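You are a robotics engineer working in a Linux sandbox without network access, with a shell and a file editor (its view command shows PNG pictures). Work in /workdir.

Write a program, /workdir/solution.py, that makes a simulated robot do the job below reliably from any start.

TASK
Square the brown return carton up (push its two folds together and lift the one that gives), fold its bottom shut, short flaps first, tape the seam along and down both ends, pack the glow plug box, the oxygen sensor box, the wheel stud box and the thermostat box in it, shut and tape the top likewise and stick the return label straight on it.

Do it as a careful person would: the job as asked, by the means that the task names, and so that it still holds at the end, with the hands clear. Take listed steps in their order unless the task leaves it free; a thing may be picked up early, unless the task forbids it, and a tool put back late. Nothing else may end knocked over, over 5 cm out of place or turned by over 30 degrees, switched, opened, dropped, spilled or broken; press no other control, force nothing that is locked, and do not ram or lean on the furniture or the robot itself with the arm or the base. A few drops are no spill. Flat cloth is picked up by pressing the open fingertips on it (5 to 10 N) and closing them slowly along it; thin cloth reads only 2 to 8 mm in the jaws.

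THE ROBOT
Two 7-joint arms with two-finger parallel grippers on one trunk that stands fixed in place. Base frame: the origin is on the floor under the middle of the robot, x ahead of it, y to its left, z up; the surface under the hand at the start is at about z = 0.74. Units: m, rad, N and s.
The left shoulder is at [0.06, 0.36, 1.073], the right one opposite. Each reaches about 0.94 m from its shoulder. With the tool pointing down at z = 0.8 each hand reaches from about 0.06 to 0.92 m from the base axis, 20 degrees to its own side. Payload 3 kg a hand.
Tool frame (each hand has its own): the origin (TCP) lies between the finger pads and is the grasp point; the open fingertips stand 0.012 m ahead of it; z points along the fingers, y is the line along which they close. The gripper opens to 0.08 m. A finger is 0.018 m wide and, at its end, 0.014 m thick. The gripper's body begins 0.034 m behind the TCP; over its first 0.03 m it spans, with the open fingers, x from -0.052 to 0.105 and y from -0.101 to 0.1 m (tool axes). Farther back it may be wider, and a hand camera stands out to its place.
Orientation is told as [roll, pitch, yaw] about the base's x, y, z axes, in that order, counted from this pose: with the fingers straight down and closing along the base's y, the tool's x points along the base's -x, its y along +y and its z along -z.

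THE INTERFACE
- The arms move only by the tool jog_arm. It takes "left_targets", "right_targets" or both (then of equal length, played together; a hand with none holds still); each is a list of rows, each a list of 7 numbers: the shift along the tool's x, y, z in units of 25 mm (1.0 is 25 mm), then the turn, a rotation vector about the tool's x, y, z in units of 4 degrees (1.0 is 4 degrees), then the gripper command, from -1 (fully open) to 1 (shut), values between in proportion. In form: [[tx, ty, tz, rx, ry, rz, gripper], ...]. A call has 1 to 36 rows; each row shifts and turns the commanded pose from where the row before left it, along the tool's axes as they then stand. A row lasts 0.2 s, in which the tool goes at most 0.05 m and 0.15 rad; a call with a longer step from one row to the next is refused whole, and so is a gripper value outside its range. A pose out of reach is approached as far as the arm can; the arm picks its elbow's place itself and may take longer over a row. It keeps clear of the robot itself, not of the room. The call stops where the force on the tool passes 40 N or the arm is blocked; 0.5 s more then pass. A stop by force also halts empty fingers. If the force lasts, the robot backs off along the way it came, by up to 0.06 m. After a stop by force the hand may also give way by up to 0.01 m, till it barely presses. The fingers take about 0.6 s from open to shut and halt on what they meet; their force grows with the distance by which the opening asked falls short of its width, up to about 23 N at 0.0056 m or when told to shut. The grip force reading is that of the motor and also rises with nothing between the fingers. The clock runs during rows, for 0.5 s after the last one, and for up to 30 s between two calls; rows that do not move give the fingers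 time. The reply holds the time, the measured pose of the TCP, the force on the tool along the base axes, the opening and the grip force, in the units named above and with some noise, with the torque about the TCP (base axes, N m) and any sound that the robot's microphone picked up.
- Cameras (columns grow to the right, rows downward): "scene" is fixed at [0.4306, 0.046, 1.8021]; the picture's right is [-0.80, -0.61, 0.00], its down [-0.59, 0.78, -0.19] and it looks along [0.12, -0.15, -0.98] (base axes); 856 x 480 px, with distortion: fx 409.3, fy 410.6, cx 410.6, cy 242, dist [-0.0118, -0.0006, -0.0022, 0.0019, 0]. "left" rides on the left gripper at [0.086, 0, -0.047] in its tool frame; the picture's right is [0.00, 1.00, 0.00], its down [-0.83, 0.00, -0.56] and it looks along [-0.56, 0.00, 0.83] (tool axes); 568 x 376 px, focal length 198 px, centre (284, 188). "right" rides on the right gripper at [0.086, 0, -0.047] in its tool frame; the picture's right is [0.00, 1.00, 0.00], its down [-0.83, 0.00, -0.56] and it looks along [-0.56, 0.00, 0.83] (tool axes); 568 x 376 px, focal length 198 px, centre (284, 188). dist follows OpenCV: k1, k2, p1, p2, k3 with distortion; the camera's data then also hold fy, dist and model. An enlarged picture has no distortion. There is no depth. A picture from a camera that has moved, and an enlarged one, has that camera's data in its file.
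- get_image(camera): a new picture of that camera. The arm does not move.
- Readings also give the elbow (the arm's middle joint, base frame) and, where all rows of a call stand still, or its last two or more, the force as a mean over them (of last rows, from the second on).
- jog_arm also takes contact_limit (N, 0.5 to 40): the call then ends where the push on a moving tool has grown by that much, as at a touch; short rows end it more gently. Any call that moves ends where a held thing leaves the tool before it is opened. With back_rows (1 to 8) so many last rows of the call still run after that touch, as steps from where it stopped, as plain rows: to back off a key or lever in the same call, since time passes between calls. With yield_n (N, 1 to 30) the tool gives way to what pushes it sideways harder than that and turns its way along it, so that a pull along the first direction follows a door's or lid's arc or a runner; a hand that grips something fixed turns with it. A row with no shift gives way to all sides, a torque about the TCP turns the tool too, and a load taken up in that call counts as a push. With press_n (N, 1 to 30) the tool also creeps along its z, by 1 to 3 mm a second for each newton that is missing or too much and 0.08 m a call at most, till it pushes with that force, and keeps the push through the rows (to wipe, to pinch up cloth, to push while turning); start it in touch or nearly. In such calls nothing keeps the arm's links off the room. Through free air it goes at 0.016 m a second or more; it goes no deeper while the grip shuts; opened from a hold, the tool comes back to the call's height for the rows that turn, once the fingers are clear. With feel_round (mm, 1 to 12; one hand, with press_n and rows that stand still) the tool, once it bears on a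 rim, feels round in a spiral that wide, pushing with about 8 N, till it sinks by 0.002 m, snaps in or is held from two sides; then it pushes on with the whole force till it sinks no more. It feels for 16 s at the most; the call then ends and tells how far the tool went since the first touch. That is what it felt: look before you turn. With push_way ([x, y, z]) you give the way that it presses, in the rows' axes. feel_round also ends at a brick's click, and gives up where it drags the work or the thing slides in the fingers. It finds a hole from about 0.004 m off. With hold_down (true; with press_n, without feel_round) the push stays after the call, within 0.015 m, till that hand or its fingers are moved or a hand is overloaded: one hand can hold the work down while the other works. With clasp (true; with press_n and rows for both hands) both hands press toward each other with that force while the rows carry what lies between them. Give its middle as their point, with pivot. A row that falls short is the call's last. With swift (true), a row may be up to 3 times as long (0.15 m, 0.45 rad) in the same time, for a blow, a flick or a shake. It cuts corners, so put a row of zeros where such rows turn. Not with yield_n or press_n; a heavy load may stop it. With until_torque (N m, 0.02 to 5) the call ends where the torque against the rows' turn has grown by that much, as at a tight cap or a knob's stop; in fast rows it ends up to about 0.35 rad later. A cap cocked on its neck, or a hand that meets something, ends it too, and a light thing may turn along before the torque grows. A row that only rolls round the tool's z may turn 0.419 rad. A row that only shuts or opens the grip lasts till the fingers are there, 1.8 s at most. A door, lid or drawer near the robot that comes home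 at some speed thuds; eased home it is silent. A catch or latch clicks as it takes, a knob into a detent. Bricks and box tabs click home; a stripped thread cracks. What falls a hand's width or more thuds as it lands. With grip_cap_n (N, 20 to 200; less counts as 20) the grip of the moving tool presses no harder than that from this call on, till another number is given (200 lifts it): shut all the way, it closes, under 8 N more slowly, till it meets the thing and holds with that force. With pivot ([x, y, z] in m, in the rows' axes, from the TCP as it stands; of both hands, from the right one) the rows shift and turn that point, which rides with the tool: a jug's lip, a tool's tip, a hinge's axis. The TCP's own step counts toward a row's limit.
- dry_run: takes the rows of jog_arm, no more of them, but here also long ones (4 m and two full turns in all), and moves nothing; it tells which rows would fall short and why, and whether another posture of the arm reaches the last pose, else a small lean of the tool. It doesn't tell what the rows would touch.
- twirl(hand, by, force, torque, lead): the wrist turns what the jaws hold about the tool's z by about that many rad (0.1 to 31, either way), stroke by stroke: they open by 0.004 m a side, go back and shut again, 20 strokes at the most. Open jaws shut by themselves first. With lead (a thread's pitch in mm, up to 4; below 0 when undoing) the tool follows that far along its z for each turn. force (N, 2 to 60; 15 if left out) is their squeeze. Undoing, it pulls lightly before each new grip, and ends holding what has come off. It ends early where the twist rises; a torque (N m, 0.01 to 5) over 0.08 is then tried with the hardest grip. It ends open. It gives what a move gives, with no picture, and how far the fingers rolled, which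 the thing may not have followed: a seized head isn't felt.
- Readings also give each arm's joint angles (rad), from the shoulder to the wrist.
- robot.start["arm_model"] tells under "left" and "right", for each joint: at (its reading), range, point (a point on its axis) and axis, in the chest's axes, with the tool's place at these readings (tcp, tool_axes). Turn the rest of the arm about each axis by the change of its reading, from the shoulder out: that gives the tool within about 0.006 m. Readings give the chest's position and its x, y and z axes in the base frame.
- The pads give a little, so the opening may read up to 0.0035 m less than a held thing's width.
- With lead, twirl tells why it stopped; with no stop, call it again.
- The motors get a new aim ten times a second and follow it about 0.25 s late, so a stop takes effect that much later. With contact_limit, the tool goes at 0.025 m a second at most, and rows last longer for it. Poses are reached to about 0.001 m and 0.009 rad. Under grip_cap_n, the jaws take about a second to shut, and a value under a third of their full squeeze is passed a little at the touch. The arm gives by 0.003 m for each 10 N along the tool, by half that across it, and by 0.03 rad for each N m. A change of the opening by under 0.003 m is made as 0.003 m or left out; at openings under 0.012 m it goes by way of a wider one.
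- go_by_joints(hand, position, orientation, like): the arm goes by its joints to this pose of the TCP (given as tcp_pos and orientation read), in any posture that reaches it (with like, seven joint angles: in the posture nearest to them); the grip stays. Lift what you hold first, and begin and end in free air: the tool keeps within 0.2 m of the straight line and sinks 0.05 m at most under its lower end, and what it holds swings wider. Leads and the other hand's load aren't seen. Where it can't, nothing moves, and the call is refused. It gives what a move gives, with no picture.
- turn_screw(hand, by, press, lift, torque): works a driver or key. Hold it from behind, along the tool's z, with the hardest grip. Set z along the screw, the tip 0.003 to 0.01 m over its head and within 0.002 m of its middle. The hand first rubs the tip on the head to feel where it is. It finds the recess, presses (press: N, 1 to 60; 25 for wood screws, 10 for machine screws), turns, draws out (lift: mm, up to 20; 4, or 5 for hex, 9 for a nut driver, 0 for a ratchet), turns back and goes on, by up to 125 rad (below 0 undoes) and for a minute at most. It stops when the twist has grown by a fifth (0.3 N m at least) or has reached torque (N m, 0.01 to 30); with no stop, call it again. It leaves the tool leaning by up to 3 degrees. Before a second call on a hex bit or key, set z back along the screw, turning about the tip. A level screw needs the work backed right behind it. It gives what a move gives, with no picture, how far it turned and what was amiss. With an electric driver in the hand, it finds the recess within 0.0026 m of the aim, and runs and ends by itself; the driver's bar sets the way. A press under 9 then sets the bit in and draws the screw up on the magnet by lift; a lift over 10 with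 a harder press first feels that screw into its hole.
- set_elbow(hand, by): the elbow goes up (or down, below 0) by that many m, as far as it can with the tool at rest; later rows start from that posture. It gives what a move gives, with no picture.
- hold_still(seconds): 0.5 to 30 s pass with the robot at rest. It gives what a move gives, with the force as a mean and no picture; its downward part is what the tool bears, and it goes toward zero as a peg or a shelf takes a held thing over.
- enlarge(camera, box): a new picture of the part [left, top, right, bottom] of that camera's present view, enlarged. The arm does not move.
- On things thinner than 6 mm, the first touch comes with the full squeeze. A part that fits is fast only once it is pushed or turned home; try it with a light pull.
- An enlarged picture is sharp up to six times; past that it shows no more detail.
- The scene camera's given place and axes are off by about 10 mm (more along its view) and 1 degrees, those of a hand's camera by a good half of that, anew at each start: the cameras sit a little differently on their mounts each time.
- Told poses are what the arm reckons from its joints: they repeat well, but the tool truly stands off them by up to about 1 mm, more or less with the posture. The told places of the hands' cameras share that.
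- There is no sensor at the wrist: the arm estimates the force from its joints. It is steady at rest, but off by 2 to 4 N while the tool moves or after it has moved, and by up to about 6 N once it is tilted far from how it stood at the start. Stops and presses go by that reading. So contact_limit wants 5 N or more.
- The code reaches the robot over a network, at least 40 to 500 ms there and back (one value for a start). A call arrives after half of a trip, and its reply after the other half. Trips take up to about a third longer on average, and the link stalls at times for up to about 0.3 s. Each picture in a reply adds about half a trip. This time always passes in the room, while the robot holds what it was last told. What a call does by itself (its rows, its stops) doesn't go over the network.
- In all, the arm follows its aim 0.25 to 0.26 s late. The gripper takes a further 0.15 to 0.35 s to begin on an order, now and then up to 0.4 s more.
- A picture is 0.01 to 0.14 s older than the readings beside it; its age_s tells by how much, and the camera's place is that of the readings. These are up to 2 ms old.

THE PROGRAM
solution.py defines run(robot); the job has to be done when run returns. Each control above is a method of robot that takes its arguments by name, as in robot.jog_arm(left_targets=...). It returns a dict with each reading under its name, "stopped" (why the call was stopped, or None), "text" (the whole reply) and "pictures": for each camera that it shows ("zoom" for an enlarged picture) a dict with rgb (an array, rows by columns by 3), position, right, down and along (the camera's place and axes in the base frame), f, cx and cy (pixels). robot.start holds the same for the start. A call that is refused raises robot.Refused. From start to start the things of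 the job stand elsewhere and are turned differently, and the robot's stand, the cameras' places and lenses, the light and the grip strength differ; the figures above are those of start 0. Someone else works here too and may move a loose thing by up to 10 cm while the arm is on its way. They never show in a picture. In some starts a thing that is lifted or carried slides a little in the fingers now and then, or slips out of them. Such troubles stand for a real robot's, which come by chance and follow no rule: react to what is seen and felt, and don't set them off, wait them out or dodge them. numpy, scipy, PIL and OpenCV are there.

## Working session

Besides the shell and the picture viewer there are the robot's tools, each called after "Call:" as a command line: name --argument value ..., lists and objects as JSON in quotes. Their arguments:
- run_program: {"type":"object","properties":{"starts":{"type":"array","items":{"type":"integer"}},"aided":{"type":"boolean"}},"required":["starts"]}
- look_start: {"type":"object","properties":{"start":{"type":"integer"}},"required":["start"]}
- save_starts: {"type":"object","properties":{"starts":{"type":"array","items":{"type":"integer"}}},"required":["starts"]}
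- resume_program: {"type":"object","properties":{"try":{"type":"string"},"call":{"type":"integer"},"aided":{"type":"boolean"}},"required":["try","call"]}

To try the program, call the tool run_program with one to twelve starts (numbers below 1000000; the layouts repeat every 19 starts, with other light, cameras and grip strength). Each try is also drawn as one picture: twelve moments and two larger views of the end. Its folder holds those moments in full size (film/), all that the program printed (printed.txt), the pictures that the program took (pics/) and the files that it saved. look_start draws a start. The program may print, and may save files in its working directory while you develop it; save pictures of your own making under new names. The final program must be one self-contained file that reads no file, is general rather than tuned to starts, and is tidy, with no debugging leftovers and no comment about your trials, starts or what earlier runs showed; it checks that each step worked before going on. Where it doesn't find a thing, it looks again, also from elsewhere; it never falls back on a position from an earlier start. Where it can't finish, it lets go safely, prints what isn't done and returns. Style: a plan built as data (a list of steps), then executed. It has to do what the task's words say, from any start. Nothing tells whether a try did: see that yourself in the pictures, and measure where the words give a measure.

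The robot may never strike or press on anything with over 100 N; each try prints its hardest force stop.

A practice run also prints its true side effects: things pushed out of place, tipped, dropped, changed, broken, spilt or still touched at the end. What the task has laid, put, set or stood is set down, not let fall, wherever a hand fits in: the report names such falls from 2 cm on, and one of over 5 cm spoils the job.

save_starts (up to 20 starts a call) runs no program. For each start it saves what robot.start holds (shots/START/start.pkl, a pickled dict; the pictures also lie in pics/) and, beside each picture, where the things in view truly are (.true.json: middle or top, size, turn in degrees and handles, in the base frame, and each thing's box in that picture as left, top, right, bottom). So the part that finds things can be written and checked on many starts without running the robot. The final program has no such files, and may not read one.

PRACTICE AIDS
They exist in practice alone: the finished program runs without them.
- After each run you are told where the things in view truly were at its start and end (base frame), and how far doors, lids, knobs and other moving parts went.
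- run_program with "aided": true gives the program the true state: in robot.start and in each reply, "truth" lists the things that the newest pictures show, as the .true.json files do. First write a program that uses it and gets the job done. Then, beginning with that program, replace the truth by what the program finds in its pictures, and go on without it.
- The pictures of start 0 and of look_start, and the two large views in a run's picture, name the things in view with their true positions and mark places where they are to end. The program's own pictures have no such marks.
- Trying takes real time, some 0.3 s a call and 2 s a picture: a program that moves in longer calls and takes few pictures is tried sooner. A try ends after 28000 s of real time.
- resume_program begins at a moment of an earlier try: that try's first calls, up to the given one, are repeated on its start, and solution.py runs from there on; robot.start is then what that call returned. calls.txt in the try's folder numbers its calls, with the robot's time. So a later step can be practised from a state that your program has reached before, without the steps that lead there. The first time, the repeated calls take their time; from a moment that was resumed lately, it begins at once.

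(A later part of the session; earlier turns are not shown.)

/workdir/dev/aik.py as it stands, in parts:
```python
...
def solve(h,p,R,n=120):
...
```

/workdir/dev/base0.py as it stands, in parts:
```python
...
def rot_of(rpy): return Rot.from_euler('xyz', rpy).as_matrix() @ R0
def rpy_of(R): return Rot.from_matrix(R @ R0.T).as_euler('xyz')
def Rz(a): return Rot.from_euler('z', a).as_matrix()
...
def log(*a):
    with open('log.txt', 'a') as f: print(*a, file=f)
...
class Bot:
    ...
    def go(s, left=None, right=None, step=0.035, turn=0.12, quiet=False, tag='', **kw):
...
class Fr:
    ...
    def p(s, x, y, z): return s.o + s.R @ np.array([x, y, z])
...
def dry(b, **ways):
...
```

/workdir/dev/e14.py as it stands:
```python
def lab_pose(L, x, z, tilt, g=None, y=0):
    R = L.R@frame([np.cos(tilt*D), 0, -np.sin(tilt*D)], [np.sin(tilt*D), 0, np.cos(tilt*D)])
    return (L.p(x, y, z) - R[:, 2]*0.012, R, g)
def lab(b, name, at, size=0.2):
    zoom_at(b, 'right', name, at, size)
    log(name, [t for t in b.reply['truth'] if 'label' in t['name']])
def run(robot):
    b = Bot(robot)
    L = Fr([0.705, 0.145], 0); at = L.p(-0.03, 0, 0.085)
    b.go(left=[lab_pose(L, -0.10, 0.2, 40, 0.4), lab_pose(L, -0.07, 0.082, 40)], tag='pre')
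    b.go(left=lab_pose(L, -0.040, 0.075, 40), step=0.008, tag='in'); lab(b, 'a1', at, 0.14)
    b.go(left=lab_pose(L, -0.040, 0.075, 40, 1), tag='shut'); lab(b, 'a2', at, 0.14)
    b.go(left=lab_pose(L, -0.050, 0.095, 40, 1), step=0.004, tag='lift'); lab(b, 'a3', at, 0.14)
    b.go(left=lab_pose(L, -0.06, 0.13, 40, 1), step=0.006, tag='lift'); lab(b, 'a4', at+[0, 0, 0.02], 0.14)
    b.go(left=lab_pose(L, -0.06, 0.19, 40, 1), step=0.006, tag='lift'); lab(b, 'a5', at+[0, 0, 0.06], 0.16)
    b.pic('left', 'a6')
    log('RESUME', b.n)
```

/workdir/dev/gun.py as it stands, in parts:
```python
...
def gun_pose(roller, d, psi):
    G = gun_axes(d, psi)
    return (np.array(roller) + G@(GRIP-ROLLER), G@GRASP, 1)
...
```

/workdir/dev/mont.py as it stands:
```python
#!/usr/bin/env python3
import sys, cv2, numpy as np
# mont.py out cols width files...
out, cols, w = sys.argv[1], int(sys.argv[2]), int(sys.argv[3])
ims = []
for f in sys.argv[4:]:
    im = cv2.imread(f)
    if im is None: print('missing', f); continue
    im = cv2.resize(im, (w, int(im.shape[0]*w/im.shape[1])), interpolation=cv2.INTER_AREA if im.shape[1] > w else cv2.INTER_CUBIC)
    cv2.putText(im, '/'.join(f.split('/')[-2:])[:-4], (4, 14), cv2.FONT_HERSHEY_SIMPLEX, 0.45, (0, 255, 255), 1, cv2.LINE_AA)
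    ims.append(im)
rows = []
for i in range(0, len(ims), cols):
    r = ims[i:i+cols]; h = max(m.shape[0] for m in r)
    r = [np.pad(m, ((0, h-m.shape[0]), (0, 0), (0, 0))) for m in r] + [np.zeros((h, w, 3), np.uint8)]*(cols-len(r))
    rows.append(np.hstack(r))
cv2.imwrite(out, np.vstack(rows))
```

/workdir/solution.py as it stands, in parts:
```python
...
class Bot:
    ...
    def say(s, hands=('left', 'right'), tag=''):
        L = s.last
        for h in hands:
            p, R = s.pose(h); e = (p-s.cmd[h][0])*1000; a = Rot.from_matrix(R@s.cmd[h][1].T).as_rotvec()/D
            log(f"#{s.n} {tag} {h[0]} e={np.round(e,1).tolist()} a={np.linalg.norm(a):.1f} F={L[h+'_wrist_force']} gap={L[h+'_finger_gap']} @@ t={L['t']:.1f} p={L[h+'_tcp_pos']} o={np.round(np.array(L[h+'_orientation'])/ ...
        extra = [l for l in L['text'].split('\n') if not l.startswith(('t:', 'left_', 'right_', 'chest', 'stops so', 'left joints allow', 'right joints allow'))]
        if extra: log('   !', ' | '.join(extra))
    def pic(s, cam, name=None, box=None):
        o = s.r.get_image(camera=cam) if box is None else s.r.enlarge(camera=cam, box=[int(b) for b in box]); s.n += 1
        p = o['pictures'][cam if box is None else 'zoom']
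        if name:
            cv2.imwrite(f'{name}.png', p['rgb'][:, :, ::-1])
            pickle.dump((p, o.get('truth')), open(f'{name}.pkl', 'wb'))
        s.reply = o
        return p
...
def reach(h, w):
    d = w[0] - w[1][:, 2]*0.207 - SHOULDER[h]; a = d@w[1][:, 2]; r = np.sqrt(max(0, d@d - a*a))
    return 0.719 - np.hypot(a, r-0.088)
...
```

```bash
cd /workdir/dev; ./L | cut -c1-330; sed -i 's/^for\b/for/' mont.py; ./M 3 560 a1 a2 a3 a4 a5 a6; python3 -c "
import cv2; i=cv2.imread('/workdir/view/a.png'); cv2.imwrite('/workdir/view/a.png',i[::-1,::-1])"
```

```text
#1 pre l e=[0.9,0.7,-1.1] a=0.4 F=[-0.8,1.7,0.6] gap=0.0238
#2 in l e=[1.1,0.7,-1.8] a=0.2 F=[-2.6,1.1,1.0] gap=0.0238
a1 [{'name': 'return label', 'centre': [0.705, 0.145, 0.815], 'size': [0.076, 0.114, 0.0], 'yaw': -90.0, 'tilt': 0, 'foot_top_z': [0.814, 0.816]}, {'name': 'label feeder', 'centre': [0.731, 0.145, 0.777], 'size': [0.12, 0.118, 0.075], 'yaw': -90.0, 'tilt': 0, 'foot_top_z': [0.74, 0.815]}]
#5 shut l e=[3.2,1.0,8.4] a=1.8 F=[-1.0,2.2,22.1] gap=0.0028
a2 [{'name': 'return label', 'centre': [0.707, 0.145, 0.825], 'size': [0.076, 0.114, 0.0], 'yaw': -90.0, 'tilt': 0, 'foot_top_z': [0.815, 0.835]}, {'name': 'label feeder', 'centre': [0.731, 0.145, 0.777], 'size': [0.12, 0.118, 0.075], 'yaw': -90.0, 'tilt': 0, 'foot_top_z': [0.74, 0.815]}]
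#8 lift l e=[1.1,0.7,-1.1] a=0.3 F=[-1.6,0.2,0.8] gap=0.0002
a3 [{'name': 'return label', 'centre': [0.696, 0.144, 0.83], 'size': [0.076, 0.114, 0.0], 'yaw': -90.0, 'tilt': 7, 'foot_top_z': [0.815, 0.845]}, {'name': 'label feeder', 'centre': [0.731, 0.145, 0.777], 'size': [0.12, 0.118, 0.075], 'yaw': -90.0, 'tilt': 0, 'foot_top_z': [0.74, 0.815]}]
#11 lift l e=[1.0,1.2,-1.0] a=0.2 F=[-1.2,0.9,-0.2] gap=0.0002
a4 [{'name': 'return label', 'centre': [0.68, 0.144, 0.847], 'size': [0.076, 0.114, 0.0], 'yaw': -90.0, 'tilt': 35, 'foot_top_z': [0.815, 0.879]}, {'name': 'label feeder', 'centre': [0.731, 0.145, 0.777], 'size': [0.12, 0.118, 0.075], 'yaw': -90.0, 'tilt': 0, 'foot_top_z': [0.74, 0.815]}]
#14 lift l e=[1.1,1.0,-0.8] a=0.3 F=[-1.3,0.7,0.8] gap=0.0002
a5 [{'name': 'return label', 'centre': [0.671, 0.145, 0.897], 'size': [0.076, 0.114, 0.0], 'yaw': -90.0, 'tilt': 51, 'foot_top_z': [0.855, 0.94]}, {'name': 'label feeder', 'centre': [0.731, 0.145, 0.777], 'size': [0.12, 0.118, 0.075], 'yaw': -90.0, 'tilt': 0, 'foot_top_z': [0.74, 0.815]}]
RESUME 17
```

View /workdir/view/a.png

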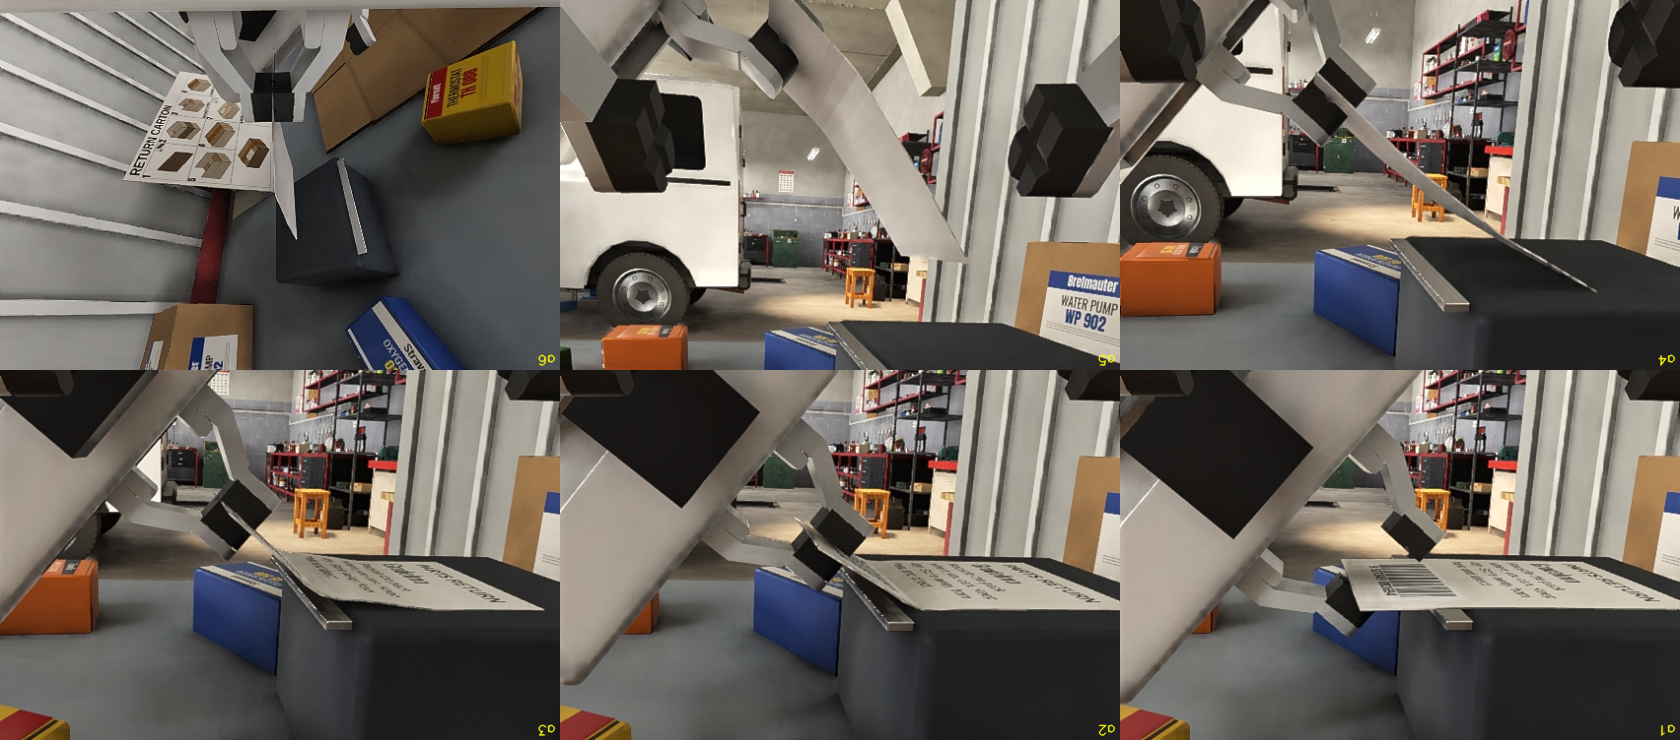

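```bash
cd /workdir/dev
cat > s1.py <<'EOF'
import aik,pickle
from aik import *
np.set_printoptions(precision=2,suppress=True,linewidth=200)
M=pickle.load(open('/workdir/shots/0/start.pkl','rb'))['arm_model']['left']; print(np.array(M['axis']).tolist(), M['range'])
for flip,pitch in ((0,20),(1,30)):
  for c,yaw in (((0.61,-0.59),5),((0.71,-0.49),5),((0.46,-0.59),5),((0.63,-0.51),32),((0.75,-0.6),29),((0.72,-0.6),0),((0.8,-0.55),15)):
    G=Rz(yaw*D); p=np.r_[c,0.769]+G@GRIP; R=G@rot_of([0,-pitch*D,0])@Rz(np.pi*flip)
    Q,m=solve('right',p,R,240); k=Q[:,8+1]>1.1; Q,m=Q[k],m[k]
    print(flip,c,yaw,[ (round(float(m[s].max()),2),Q[s][m[s].argmax(),:10]) for s in (Q[:,6]>0,Q[:,6]<0) if s.any()])
EOF
python3 s1.py | sed 's/array//g; s/  */ /g'
```

```text
[[0.0, 0.0, -1.0], [0.2539, 0.9672, 0.0], [0.0768, -0.0202, -0.9968], [0.3381, 0.9411, 0.007], [-0.7414, 0.2618, 0.618], [0.3329, 0.943, 0.0], [-0.0001, 0.0001, 1.0]] [[-2.86234, 2.86234], [-1.72788, 1.72788], [-2.86234, 2.86234], [0.10472, 3.03687], [-2.86234, 2.86234], [-0.57596, 3.12414], [-3.64774, 2.07694]]
0 (0.61, -0.59) 5 [(0.83, ([-1.45, 0.9 , 0.79, 2.16, -1.38, 0.29, 0.31, 0.15, -0.63, 1.22])), (0.89, ([-0.04, 0.63, -0.35, 2.15, 1.42, 0.33, -1.73, 0.31, -0.4 , 1.28]))]
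0 (0.71, -0.49) 5 [(0.84, ([-0.99, 0.87, 0.62, 1.99, -1.2 , 0.26, 0.45, 0.26, -0.57, 1.23])), (0.95, ([ 0.31, 0.78, -0.5 , 1.98, 1.37, 0.38, -1.37, 0.33, -0.31, 1.25]))]
0 (0.46, -0.59) 5 [(0.59, ([-1.57, 0.64, 0.58, 2.45, -1.7 , 0.01, 0.5 , 0.1 , -0.6 , 1.28])), (0.59, ([-1. , 0.46, 0.47, 2.45, 1.7 , 0.01, -2.38, 0.2 , -0.51, 1.32]))]
0 (0.63, -0.51) 32 [(0.01, ([-0.63, 0.91, 0.18, 1.53, -2.82, -0.57, 1.79, 0.31, -0.52, 1.2 ])), (0.94, ([ 0.28, 0.72, -0.62, 2.1 , 1.41, 0.63, -2. , 0.32, -0.33, 1.27]))]
0 (0.75, -0.6) 29 [(0.86, ([-0.47, 0.87, 0.05, 1.63, 0.53, 0.49, -1.4 , 0.32, -0.49, 1.21]))]
0 (0.72, -0.6) 0 [(0.83, ([-1.02, 0.9 , 0.56, 1.88, -0.9 , 0.26, 0.14, 0.25, -0.59, 1.21])), (0.93, ([-0.04, 0.8 , -0.33, 1.85, 1.1 , 0.35, -1.25, 0.34, -0.4 , 1.24]))]
0 (0.8, -0.55) 15 [(0.83, ([-0.33, 0.9 , 0.03, 1.61, 0.47, 0.37, -0.99, 0.34, -0.45, 1.21]))]
1 (0.61, -0.59) 5 [(0.89, ([-0.16, 0.6 , -0.26, 2.15, 1.82, 0.36, 0.98, 0.3 , -0.42, 1.29])), (0.73, ([-1.51, 0.98, 0.79, 2.12, -1.76, 0.15, -2.57, 0.14, -0.65, 1.2 ]))]
1 (0.71, -0.49) 5 [(0.79, ([ 0.03, 0.71, -0.19, 1.95, 1.76, 0.21, 1.26, 0.33, -0.37, 1.26])), (0.74, ([-1.09, 0.96, 0.68, 1.95, -1.74, 0.16, -2.28, 0.24, -0.6 , 1.2 ]))]
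1 (0.46, -0.59) 5 [(0.65, ([-1.34, 0.54, 0.7 , 2.39, 2.19, 0.07, 0.09, 0.16, -0.56, 1.31])), (0.65, ([-1.87, 0.86, 0.79, 2.39, -2.19, 0.07, -2.36, 0.04, -0.64, 1.23]))]
1 (0.63, -0.51) 32 [(0.92, ([ 0.4 , 0.8 , -0.79, 2.12, 1.73, 0.86, 0.93, 0.33, -0.31, 1.25])), (0.24, ([-1.62, 1.26, 1.02, 2.12, -1.41, 0.43, -3.41, 0.12, -0.68, 1.13]))]
1 (0.75, -0.6) 29 [(0.81, ([-0.14, 0.92, -0.36, 1.61, 1.28, 0.69, 1.26, 0.35, -0.43, 1.2 ]))]
1 (0.72, -0.6) 0 [(0.65, ([ 0.08, 0.84, -0.46, 1.84, 1.67, 0.41, 1.43, 0.35, -0.37, 1.23])), (0.7, ([-1.19, 1.03, 0.68, 1.85, -1.43, 0.17, -2.64, 0.22, -0.62, 1.18]))]
1 (0.8, -0.55) 15 [(0.55, ([ 0.32, 1.13, -0.8 , 1.58, 1.7 , 0.77, 1.53, 0.37, -0.32, 1.16])), (0.45, ([-1.14, 1.28, 0.89, 1.6 , -1.18, 0.39, -3.19, 0.25, -0.62, 1.12]))]
```

```bash
cd /workdir/dev; cat > s1.py <<'EOF'
import aik
from aik import *
np.set_printoptions(precision=2,suppress=True,linewidth=200)
out=[]
for flip,pitch in ((0,20),(1,30)):
    aik.GRASP=rot_of([0,-pitch*D,0])@Rz(np.pi*flip)
    C=Fr([0.58,-0.2],10*D); p,R,_=aik.gun_pose(C.p(0,-0.17,0.22),C.R[:,1],-30)
    Q,m=solve('right',p,R,300); k=(m>0.15)&(Q[:,9]>1.0)&(Q[:,8]<-0.25)&(Q[:,1]>0); Q,m=Q[k],m[k]; keep=[]
    for i in np.argsort(-m):
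        if all(abs(Q[i,:7]-Q[j,:7]).max()>0.8 for j in keep): keep.append(i)
    for i in keep: print(flip,Q[i,:10],round(m[i],2)); out.append((flip,pitch,np.round(Q[i,:7],3).tolist()))
open('e15.py','w').write('CANDS='+repr(out)+'''
def tp(C, top):
    d = C.R[:, 1]; G = lambda y, z, psi: gun_pose(C.p(0, y, z), d, psi)
    return [G(-0.17, top+0.03, -48), G(-0.15, top-0.04, -48), G(-0.135, top+0.005, -48), G(-0.125, top+0.02, -20), G(-0.115, top+0.012, 10), G(0, top+0.012, 10), G(0.12, top+0.012, 10),
            G(0.135, top+0.015, 40), G(0.14, top, 70), G(0.135, top-0.045, 70), G(0.17, top-0.02, 60), G(0.22, top+0.08, 45)]
def run(robot):
    global GRASP
    import re
    b = Bot(robot)
    b.go(left=([0.3, 0.6, 1.2], rot_of([0, 0, 0])), quiet=True)
    for flip, pitch, q in CANDS:
        GRASP = rot_of([0, -pitch*D, 0])@Rz(np.pi*flip)
        C = Fr([0.58, -0.2], 10*D); p, R, _ = gun_pose(C.p(0, -0.17, 0.22), C.R[:, 1], -30); t = b.last['t']
        try: b.last = robot.go_by_joints(hand='right', position=list(map(float, p)), orientation=list(map(float, rpy_of(R))), like=q); b.cmd['right'] = (p, R)
        except robot.Refused as e: log(flip, q, 'REFUSED', str(e)[:150]); continue
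        log(flip, np.round(q, 1).tolist(), 'got', np.round(b.last['right_joint angles'], 1).tolist(), 'dt %.1f' % (b.last['t']-t))
        for top in (0.109, 0.1885):
            s = ''
            for a in (0, 10, 20):
                for xs in (0.54, 0.63):
                    for ys in (-0.26, -0.2, -0.14):
                        r = dry(b, right=tp(Fr([xs, ys], a*D), top)); m = re.search(r'short: row (\\d+)', r)
                        s += '.' if 'every row' in r else ('B' if 'meet' in r else '0123456789abc'[int(m.group(1))] if m else '?')
                    s += ' '
                s += '| '
            log('   ', top, s)
''')
EOF
python3 s1.py; cat base0.py gun.py e15.py > ../solution.py
```

```text
0 [-1.97  0.58  1.82  2.28  1.81  0.21  1.2   0.07 -0.53  1.35] 0.76
0 [ 1.88  0.18 -2.25  2.36  1.97  0.82  1.49  0.12 -0.33  1.39] 0.59
0 [-1.83  1.15  1.49  2.23 -1.85 -0.02 -2.02  0.07 -0.66  1.2 ] 0.56
0 [-1.77  0.97  1.76  2.09  2.33 -0.15  0.39  0.09 -0.62  1.26] 0.43
0 [-1.76  0.99  1.48  2.06 -2.5  -0.16 -1.22  0.09 -0.64  1.24] 0.36
0 [-1.86  0.95  1.57  2.5  -0.38 -0.25 -3.31  0.07 -0.63  1.26] 0.33
0 [-1.81  1.1   1.82  2.42  0.91 -0.28  1.77  0.07 -0.64  1.24] 0.3
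1 [ 1.6   0.26 -2.01  2.31  1.73  0.91 -1.43  0.13 -0.31  1.39] 0.73
1 [-2.09  0.4   1.89  2.32  1.36  0.35 -1.41  0.08 -0.49  1.37] 0.72
1 [-1.89  1.07  1.58  2.38 -0.92  0.1   0.3   0.05 -0.65  1.23] 0.66
1 [-1.93  0.8   1.78  2.43  0.54  0.03 -0.85  0.06 -0.59  1.31] 0.61
1 [-1.64  0.98  1.66  1.87  2.68 -0.41 -3.13  0.12 -0.62  1.26] 0.17
```

Call:
run_program --starts '[8]'

```text
start 8: the program ran to its end; ended at 129 s after 445 calls; force stops 0; side effects: none; picture: runs/033_start8/film.png
truly, at the start (base frame, m): brown return carton middle [0.742, -0.166, 0.742], turned -93.0 degrees; glow plug box middle [0.603, 0.112, 0.754], turned -115.0 degrees; brown return carton inside top [0.698, -0.164, 0.828], turned -93.0 degrees; oxygen sensor box middle [0.635, 0.235, 0.762], turned -16.0 degrees; wheel stud box middle [0.738, 0.109, 0.76], turned 43.0 degrees; thermostat box middle [0.726, 0.011, 0.765], turned -116.0 degrees; return label middle [0.874, 0.045, 0.815], turned -105.0 degrees; brown return carton back bottom flap middle [0.64, -0.331, 0.752], turned to 0.0 degrees (shut 90.0, open 0.0); brown return carton front bottom flap middle [0.649, -0.161, 0.742], turned to 0.0 degrees (shut 90.0, open 0.0); brown return carton left bottom flap middle [0.654, -0.126, 0.749], turned to 0.0 degrees (shut 90.0, open 0.0); brown return carton back wall middle [0.734, -0.336, 0.752], turned to 178.0 degrees (shut 90.0, open 0.0); brown return carton left wall middle [0.744, -0.131, 0.749], turned to 2.0 degrees (shut 90.0, open 0.0); brown return carton back top flap middle [0.827, -0.341, 0.752], turned to 0.0 degrees (shut 90.0, open 0.0); label feeder middle [0.9, 0.039, 0.777], turned -105.0 degrees
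truly, at the end (base frame, m): brown return carton middle [0.742, -0.166, 0.742], turned -93.0 degrees; glow plug box middle [0.603, 0.112, 0.754], turned -115.0 degrees; brown return carton inside top [0.698, -0.164, 0.828], turned -93.0 degrees; oxygen sensor box middle [0.635, 0.235, 0.762], turned -16.0 degrees; wheel stud box middle [0.738, 0.109, 0.76], turned 43.0 degrees; thermostat box middle [0.726, 0.011, 0.765], turned -116.0 degrees; return label middle [0.874, 0.045, 0.815], turned -105.0 degrees; red tape gun middle [0.757, -0.531, 0.769], turned 12.0 degrees; brown return carton back bottom flap middle [0.64, -0.331, 0.752], turned to 0.0 degrees (shut 90.0, open 0.0); brown return carton back wall middle [0.734, -0.336, 0.752], turned to 178.0 degrees (shut 90.0, open 0.0); brown return carton back top flap middle [0.827, -0.341, 0.752], turned to 0.0 degrees (shut 90.0, open 0.0)
truly, parts that move: brown return carton back bottom flap turns from 90 (shut) to 0 (open) degrees: 0 at the start, 0 to 0 on the way, 0 at the end; brown return carton front bottom flap turns from 90 (shut) to 0 (open) degrees: 0 at the start, 0 to 0 on the way, 0 at the end; brown return carton left bottom flap turns from 90 (shut) to 0 (open) degrees: 0 at the start, 0 to 0 on the way, 0 at the end; brown return carton back wall turns from 90 (shut) to 0 (open) degrees: 178 at the start, 178 to 178 on the way, 178 at the end; brown return carton left wall turns from 90 (shut) to 0 (open) degrees: 2 at the start, 2 to 2 on the way, 2 at the end; brown return carton back top flap turns from 90 (shut) to 0 (open) degrees: 0 at the start, 0 to 0 on the way, 0 at the end
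```

```bash
cd /workdir/dev; ./L
```

```text
0 [-2.0, 0.6, 1.8, 2.3, 1.8, 0.2, 1.2] got [-2.0, 0.6, 1.8, 2.3, 1.8, 0.2, 1.2] dt 4.1
    0.109 554 998 | 659 .99 | 665 ... | 
    0.1885 555 555 | 655 .55 | 665 .66 | 
0 [1.9, 0.2, -2.2, 2.4, 2.0, 0.8, 1.5] got [1.8, 0.2, -2.1, 2.4, 2.0, 0.8, 1.5] dt 12.2
    0.109 998 998 | .99 .99 | B.9 ... | 
    0.1885 988 988 | .99 .99 | ..c ..c | 
0 [-1.8, 1.2, 1.5, 2.2, -1.8, -0.0, -2.0] got [-1.8, 1.1, 1.5, 2.2, -1.9, -0.1, -2.0] dt 12.6
    0.109 ..2 ..2 | ... ... | 5.. 5.. | 
    0.1885 ... ... | ... ... | 6.. 66. | 
0 [-1.8, 1.0, 1.8, 2.1, 2.3, -0.2, 0.4] got [-1.8, 1.0, 1.8, 2.1, 2.3, -0.1, 0.5] dt 10.8
    0.109 558 998 | .55 .99 | B.5 ... | 
    0.1885 555 555 | 655 655 | 665 .66 | 
0 [-1.8, 1.0, 1.5, 2.1, -2.5, -0.2, -1.2] got [-1.8, 1.0, 1.5, 2.1, -2.4, -0.2, -1.3] dt 11.7
    0.109 ..2 ..2 | ... ... | 5.. 5.. | 
    0.1885 ... ... | ... ... | 6.. 66. | 
0 [-1.9, 0.9, 1.6, 2.5, -0.4, -0.3, -3.3] got [-1.9, 0.9, 1.5, 2.5, -0.5, -0.3, -3.2] dt 8.2
    0.109 441 441 | ..4 .54 | 5.. 5.5 | 
    0.1885 542 542 | .55 ..5 | 6.. 66. | 
0 [-1.8, 1.1, 1.8, 2.4, 0.9, -0.3, 1.8] got [-1.8, 1.1, 1.8, 2.4, 0.9, -0.3, 1.8] dt 12.2
    0.109 441 441 | 644 654 | 555 555 | 
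    0.1885 541 541 | 554 654 | 665 666 | 
1 [1.6, 0.3, -2.0, 2.3, 1.7, 0.9, -1.4] got [1.5, 0.3, -2.0, 2.3, 1.8, 1.0, -1.4] dt 12.7
    0.109 ... ... | 99. ... | .99 ... | 
    0.1885 ... ... | 9B. ... | c99 ... | 
1 [-2.1, 0.4, 1.9, 2.3, 1.4, 0.3, -1.4] got [-2.1, 0.5, 1.9, 2.3, 1.3, 0.3, -1.4] dt 12.1
    0.109 555 858 | 655 998 | .95 .99 | 
    0.1885 665 88. | 776 ... | 877 ... | 
1 [-1.9, 1.1, 1.6, 2.4, -0.9, 0.1, 0.3] got [-1.9, 1.1, 1.6, 2.4, -0.9, 0.1, 0.3] dt 8.4
    0.109 5.. 8.. | .5. 99. | 66. .99 | 
    0.1885 ... ... | ... ... | ... ... | 
1 [-1.9, 0.8, 1.8, 2.4, 0.5, 0.0, -0.9] got [-1.9, 0.8, 1.8, 2.4, 0.5, 0.0, -0.8] dt 7.6
    0.109 5.. 8.. | .5. 99. | .6. .99 | 
    0.1885 ... ... | ... ... | ... ... | 
1 [-1.6, 1.0, 1.7, 1.9, 2.7, -0.4, -3.1] got [-1.6, 1.0, 1.7, 1.9, 2.6, -0.4, -3.0] dt 8.2
    0.109 555 855 | 155 155 | 115 111 | 
    0.1885 555 555 | 155 158 | 111 111 | 
```

```bash
mkdir -p /workdir/src; cd /workdir/src
cat > a_core.py <<'EOF'
import cv2
import numpy as np
from scipy.optimize import least_squares, minimize
from scipy.spatial.transform import Rotation

# ---------------------------------------------------------------- geometry

D = np.pi / 180
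TABLE = 0.74
EX, EY, UP = np.eye(3)
DOWN = np.diag([-1.0, 1.0, -1.0])
SIDE = {'left': 1, 'right': -1}
TIP = 0.012
OPEN = 0.08


class Trouble(Exception):
    """A step could not be done."""


def turn(vector):
    return Rotation.from_rotvec(vector).as_matrix()


def rotvec(matrix):
    return Rotation.from_matrix(matrix).as_rotvec()


def axes(z, y):
    """The tool axes with the fingers along z, closing as nearly along y as they can."""
    z = np.array(z, float) / np.linalg.norm(z)
    y = y - z * (y @ z)
    y = y / np.linalg.norm(y)
    return np.column_stack([np.cross(y, z), y, z])


def upright(yaw=0.0, pitch=0.0):
    """A hand that points down, turned by yaw; a positive pitch raises its camera. In degrees."""
    return turn(UP * yaw * D) @ turn(EY * pitch * D) @ DOWN


def wrap(angle, period=360.0):
    return (angle + period / 2) % period - period / 2


class Pose:
    """A place and axes of the TCP, with the opening that is wanted there (None keeps it)."""

    def __init__(self, p, R, gap=None):
        self.p, self.R, self.gap = np.array(p, float), R, gap

    def moved(self, by):
        return Pose(self.p + by, self.R, self.gap)

    def raised(self, by):
        return self.moved(UP * by)

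    def at_height(self, z):
        return self.raised(TABLE + z - self.p[2])

    def opened(self, gap):
        return Pose(self.p, self.R, gap)


class Frame:
    """A spot on the table with a heading in degrees; z counts from the table top."""

    def __init__(self, xy, yaw):
        self.o, self.yaw, self.R = np.array([xy[0], xy[1], TABLE]), yaw, turn(UP * yaw * D)

    def at(self, x, y, z=0.0):
        return self.o + self.R @ [x, y, z]

    def local(self, points):
        return (points - self.o) @ self.R

    def shifted(self, x, y, yaw=0.0):
        return Frame(self.at(x, y), self.yaw + yaw)

    def toward(self, other, share):
        return Frame(self.o + (other.o - self.o) * share, self.yaw + wrap(other.yaw - self.yaw) * share)

    def pose(self, p, R, gap=None):
        return Pose(self.at(*p), self.R @ R, gap)

    def tips(self, p, R, gap=None):
        """The pose that has the middle of the fingertips at p."""
        return self.pose(np.array(p) - R[:, 2] * TIP, R, gap)


# ---------------------------------------------------------------- the arms

SHOULDER = {hand: np.array([0.06, 0.36 * side, 1.073]) for hand, side in SIDE.items()}
PARK = {hand: Pose([0.36, 0.56 * side, 1.12], upright(), OPEN) for hand, side in SIDE.items()}


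def bearing(hand, p):
    """The direction of p from the shoulder, in degrees."""
    d = p - SHOULDER[hand]
    return np.arctan2(d[1], d[0]) / D


def lean_and_yaw(hand, pose):
    """A pose's lean off straight down, and its yaw within the turn that the wrist has."""
    lean = np.cross(-UP, pose.R[:, 2])
    lean *= np.arccos(np.clip(-pose.R[2, 2], -1, 1)) / (np.linalg.norm(lean) + 1e-12)
    flat = turn(-lean) @ pose.R @ DOWN
    middle = bearing(hand, pose.p) - 45 * SIDE[hand]
    return lean, middle + wrap(np.arctan2(flat[1, 0], flat[0, 0]) / D - middle)


def wrist_room(hand, pose):
    """About how many degrees the last joint is from its stops at this pose."""
    return 164 - abs(lean_and_yaw(hand, pose)[1] - bearing(hand, pose.p) + 45 * SIDE[hand])


def reach_room(hand, pose):
    """About how far the pose is inside the arm's reach."""
    d = pose.p - pose.R[:, 2] * 0.207 - SHOULDER[hand]
    along = d @ pose.R[:, 2]
    return 0.719 - np.hypot(along, np.sqrt(max(0.0, d @ d - along ** 2)) - 0.088)


class Arms:
    """Moves the hands through poses and keeps track of what they were last told."""

    def __init__(self, robot):
        self.robot = robot
        self.now = robot.hold_still(seconds=0.5)
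        self.aim = {hand: self.pose(hand).opened(0.0 if self.now[hand + '_gripper_force'] > 5 else self.gap(hand)) for hand in SIDE}
        self.heard = ''

    def pose(self, hand):
        return Pose(self.now[hand + '_tcp_pos'], Rotation.from_euler('xyz', self.now[hand + '_orientation']).as_matrix() @ DOWN)

    def force(self, hand):
        return np.array(self.now[hand + '_wrist_force'])

    def gap(self, hand):
        return self.now[hand + '_finger_gap']

    def wait(self, seconds):
        self.now = self.robot.hold_still(seconds=seconds)

    def resync(self):
        self.aim = {hand: self.pose(hand).opened(self.aim[hand].gap) for hand in SIDE}

    def rows(self, ways, step, swing):
        """The rows that take the hands through their ways together, and the aims at the end."""
        rows, aims = {hand: [] for hand in ways}, {hand: self.aim[hand] for hand in ways}
        for goals in zip(*ways.values()):
            legs = {hand: (goal.p - aims[hand].p, rotvec(aims[hand].R.T @ goal.R)) for hand, goal in zip(ways, goals)}
            count = max(1, *(int(np.ceil(max(np.linalg.norm(d) / step, np.linalg.norm(r) / swing))) for d, r in legs.values()))
            for hand, goal in zip(ways, goals):
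                (d, r), start = legs[hand], aims[hand]
                gap = start.gap if goal.gap is None else goal.gap
                for k in range(count):
                    shift = (start.R @ turn(r * k / count)).T @ d / count
                    rows[hand].append([*map(float, shift / 0.025), *map(float, r / count / (4 * D)), float(np.clip(1 - gap / 0.04, -1, 1))])
                aims[hand] = goal.opened(gap)
        return rows, aims

    def reaches(self, **ways):
        rows, _ = self.rows(ways, 1.0, 2.0)
        try:
            return 'every row is in reach' in self.robot.dry_run(**{hand + '_targets': r for hand, r in rows.items()})['text']
        except self.robot.Refused:
            return False

    def move(self, left=None, right=None, step=0.035, swing=0.12, must=True, **options):
        """Goes through the poses; tells whether it got there, or with must raises where it did not."""
        ways = {hand: way if isinstance(way, list) else [way] for hand, way in (('left', left), ('right', right)) if way}
        rows, aims = self.rows(ways, step, swing)
        self.heard = ''
        for first in range(0, len(next(iter(rows.values()))), 36):
            self.now = self.robot.jog_arm(**{hand + '_targets': r[first:first + 36] for hand, r in rows.items()}, **options)
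            lines = self.now['text'].split('\n')
            self.heard += ' '.join(line[6:] for line in lines if line.startswith('heard:'))
            why = self.now['stopped'] or next((line for line in lines if 'out of reach' in line), None)
            if why:
                for hand, r in rows.items():
                    self.aim[hand] = self.aim[hand].opened((1 - r[min(first + 35, len(r) - 1)][6]) * 0.04)
                self.resync()
                if must:
                    raise Trouble('a move was cut short: ' + why)
                return False
        self.aim.update(aims)
        return True

    def arc(self, hand, goal, height):
        """Poses that lead up, over at the height and down to the goal, turning the way the wrist can."""
        start = self.aim[hand]
        top = max(TABLE + height, min(start.p[2], goal.p[2]))
        ends = [pose.raised(max(0.0, top - pose.p[2])) for pose in (start, goal)]
        (lean0, yaw0), (lean1, yaw1) = (lean_and_yaw(hand, pose) for pose in ends)
        way = [ends[0].opened(None)]
        for k in np.linspace(0, 1, 5)[1:]:
            R = turn(lean0 + (lean1 - lean0) * k) @ upright(yaw0 + (yaw1 - yaw0) * k)
            way.append(Pose(ends[0].p + (ends[1].p - ends[0].p) * k, R, goal.gap))
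        return way + [goal]

    def swing_to(self, hand, goal, like=None):
        """Goes by the joints, into the given posture or else into one with the elbow up."""
        if like is None:
            side, heading = -SIDE[hand], bearing(hand, goal.p)
            like = [side * heading * D, 0.3, 0.0, 2.0, 0.0, 0.85, side * (heading - lean_and_yaw(hand, goal)[1]) * D]
        angles = Rotation.from_matrix(goal.R @ DOWN).as_euler('xyz')
        self.now = self.robot.go_by_joints(hand=hand, position=goal.p.tolist(), orientation=angles.tolist(), like=list(map(float, like)))
        if self.now['stopped']:
            self.resync()
            raise Trouble('a swing was cut short: ' + self.now['stopped'])
        self.aim[hand] = goal.opened(self.aim[hand].gap)

    def travel(self, height, left=None, right=None, step=0.045):
        """Takes one hand or both to their goals, crossing at no less than the height."""
        ways = {hand: self.arc(hand, goal, height) for hand, goal in (('left', left), ('right', right)) if goal}
        if self.reaches(**ways):
            return self.move(**ways, step=step, swing=0.14)
        for hand, way in ways.items():
            if self.reaches(**{hand: way}):
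                self.move(**{hand: way}, step=step, swing=0.14)
            else:
                self.move(**{hand: way[0].raised(0.05)}, step=step, must=False)
                self.swing_to(hand, way[-2].raised(0.05))
                self.move(**{hand: way[-2:]}, step=step)


EOF
cat > z_dev.py <<'EOF'


# ---------------------------------------------------------------- DEV
import pickle, traceback
def log(*a):
    with open('log.txt', 'a') as f: print(*a, file=f)
class Spy:
    """Counts calls, logs moves."""
    def __init__(s, robot): s._r = robot; s.n = 0; s.Refused = robot.Refused; s.start = robot.start; s.truth = {}; s.k = 0; s.note(robot.start)
    def note(s, o):
        for t in o.get('truth') or []: s.truth[t['name'].replace('brown return ', '')] = t
    def __getattr__(s, name):
        def call(**kw):
            try: o = getattr(s._r, name)(**kw)
            except s.Refused as e: log('   REFUSED', name, str(e)[:200]); raise
            s.n += 1; s.note(o); s.last = o
            extra = [l for l in o['text'].split('\n') if l and not l.startswith(('t:', 'left_', 'right_', 'chest', 'stops so', 'left joints allow', 'right joints allow', 'every row'))]
            if extra and name not in ('get_image', 'enlarge'): log(f'#{s.n}   !{name}', ' | '.join(extra)[:260])
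            return o
        return call
def say(job, tag, hands=('left', 'right')):
    A = job.arms; s = f'#{job.robot.n} t={A.now["t"]:.0f} {tag}'
    for h in hands:
        e = (A.pose(h).p-A.aim[h].p)*1000
        s += f' | {h[0]} e={np.round(e).astype(int).tolist()} F={np.round(A.force(h)).astype(int).tolist()} g={A.gap(h)*1000:.1f}'
    log(s.replace(', ', ','), '@@', *[np.round(A.now[h+'_joint angles'], 1).tolist() for h in hands])
def snap(job, name=None, at=None, size=0.5, cam='scene', show=('carton',)):
    R = job.robot
    o = R.get_image(camera=cam); p = o['pictures'][cam]; T = o.get('truth') or []
    if at is not None and name:
        d = at-p['position']; z = d@p['along']; u, v = p['cx']+p['f']*(d@p['right'])/z, p['cy']+p['f']*(d@p['down'])/z; half = p['f']*size/2/z; H, W = p['rgb'].shape[:2]
        p = R.enlarge(camera=cam, box=[int(x) for x in (max(0, u-half*W/H), max(0, v-half), min(W, u+half*W/H), min(H, v+half))])['pictures']['zoom']
    if name: cv2.imwrite(name+'.png', p['rgb'][:, :, ::-1] if cam == 'scene' else p['rgb'][::-1, ::-1, ::-1])
    s = []
    for t in T:
        n = t['name']
        if not any(w in n for w in show) or 'inside' in n: continue
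        if 'now' in t:
            if abs(t['now']) > 2.5 and not n.endswith(('back wall', 'right wall')): s.append(''.join(w[0] for w in n.split()[3:])+'=%.0f' % t['now'])
        else:
            c = np.array(t['centre']); c = job.carton.local(c) if getattr(job, 'carton', None) else c
            s.append(f"{n.replace('brown return ', '').split()[0]}={np.round(c*1000).astype(int).tolist()}/{t['yaw']:.0f}/{t['tilt']}")
    log(f'#{R.n}   S', name or '', ' '.join(sorted(s)).replace(', ', ','))
def dev_run(robot, script):
    job = Job(Spy(robot))
    try: script(job)
    except Exception: log(traceback.format_exc()[-700:])
    log('END', job.robot.n)
EOF
cat > B <<'EOF'
#!/bin/bash
# build: B [dev script ...]
cd /workdir/src; cat a_core.py b_*.py c_*.py z_dev.py "$@" > ../solution.py; python3 -c "import ast;ast.parse(open('/workdir/solution.py').read())"
EOF
chmod +x B; sed -n 1,12p ../runs/032_start9/calls.txt
```

```text
1 3.0 s jog_arm
2 3.5 s get_image
3 4.1 s get_image
4 4.7 s enlarge
5 9.7 s jog_arm
6 10.1 s get_image
7 10.7 s enlarge
8 15.0 s jog_arm
9 15.4 s get_image
10 16.0 s enlarge
11 18.8 s jog_arm
12 23.5 s jog_arm
```

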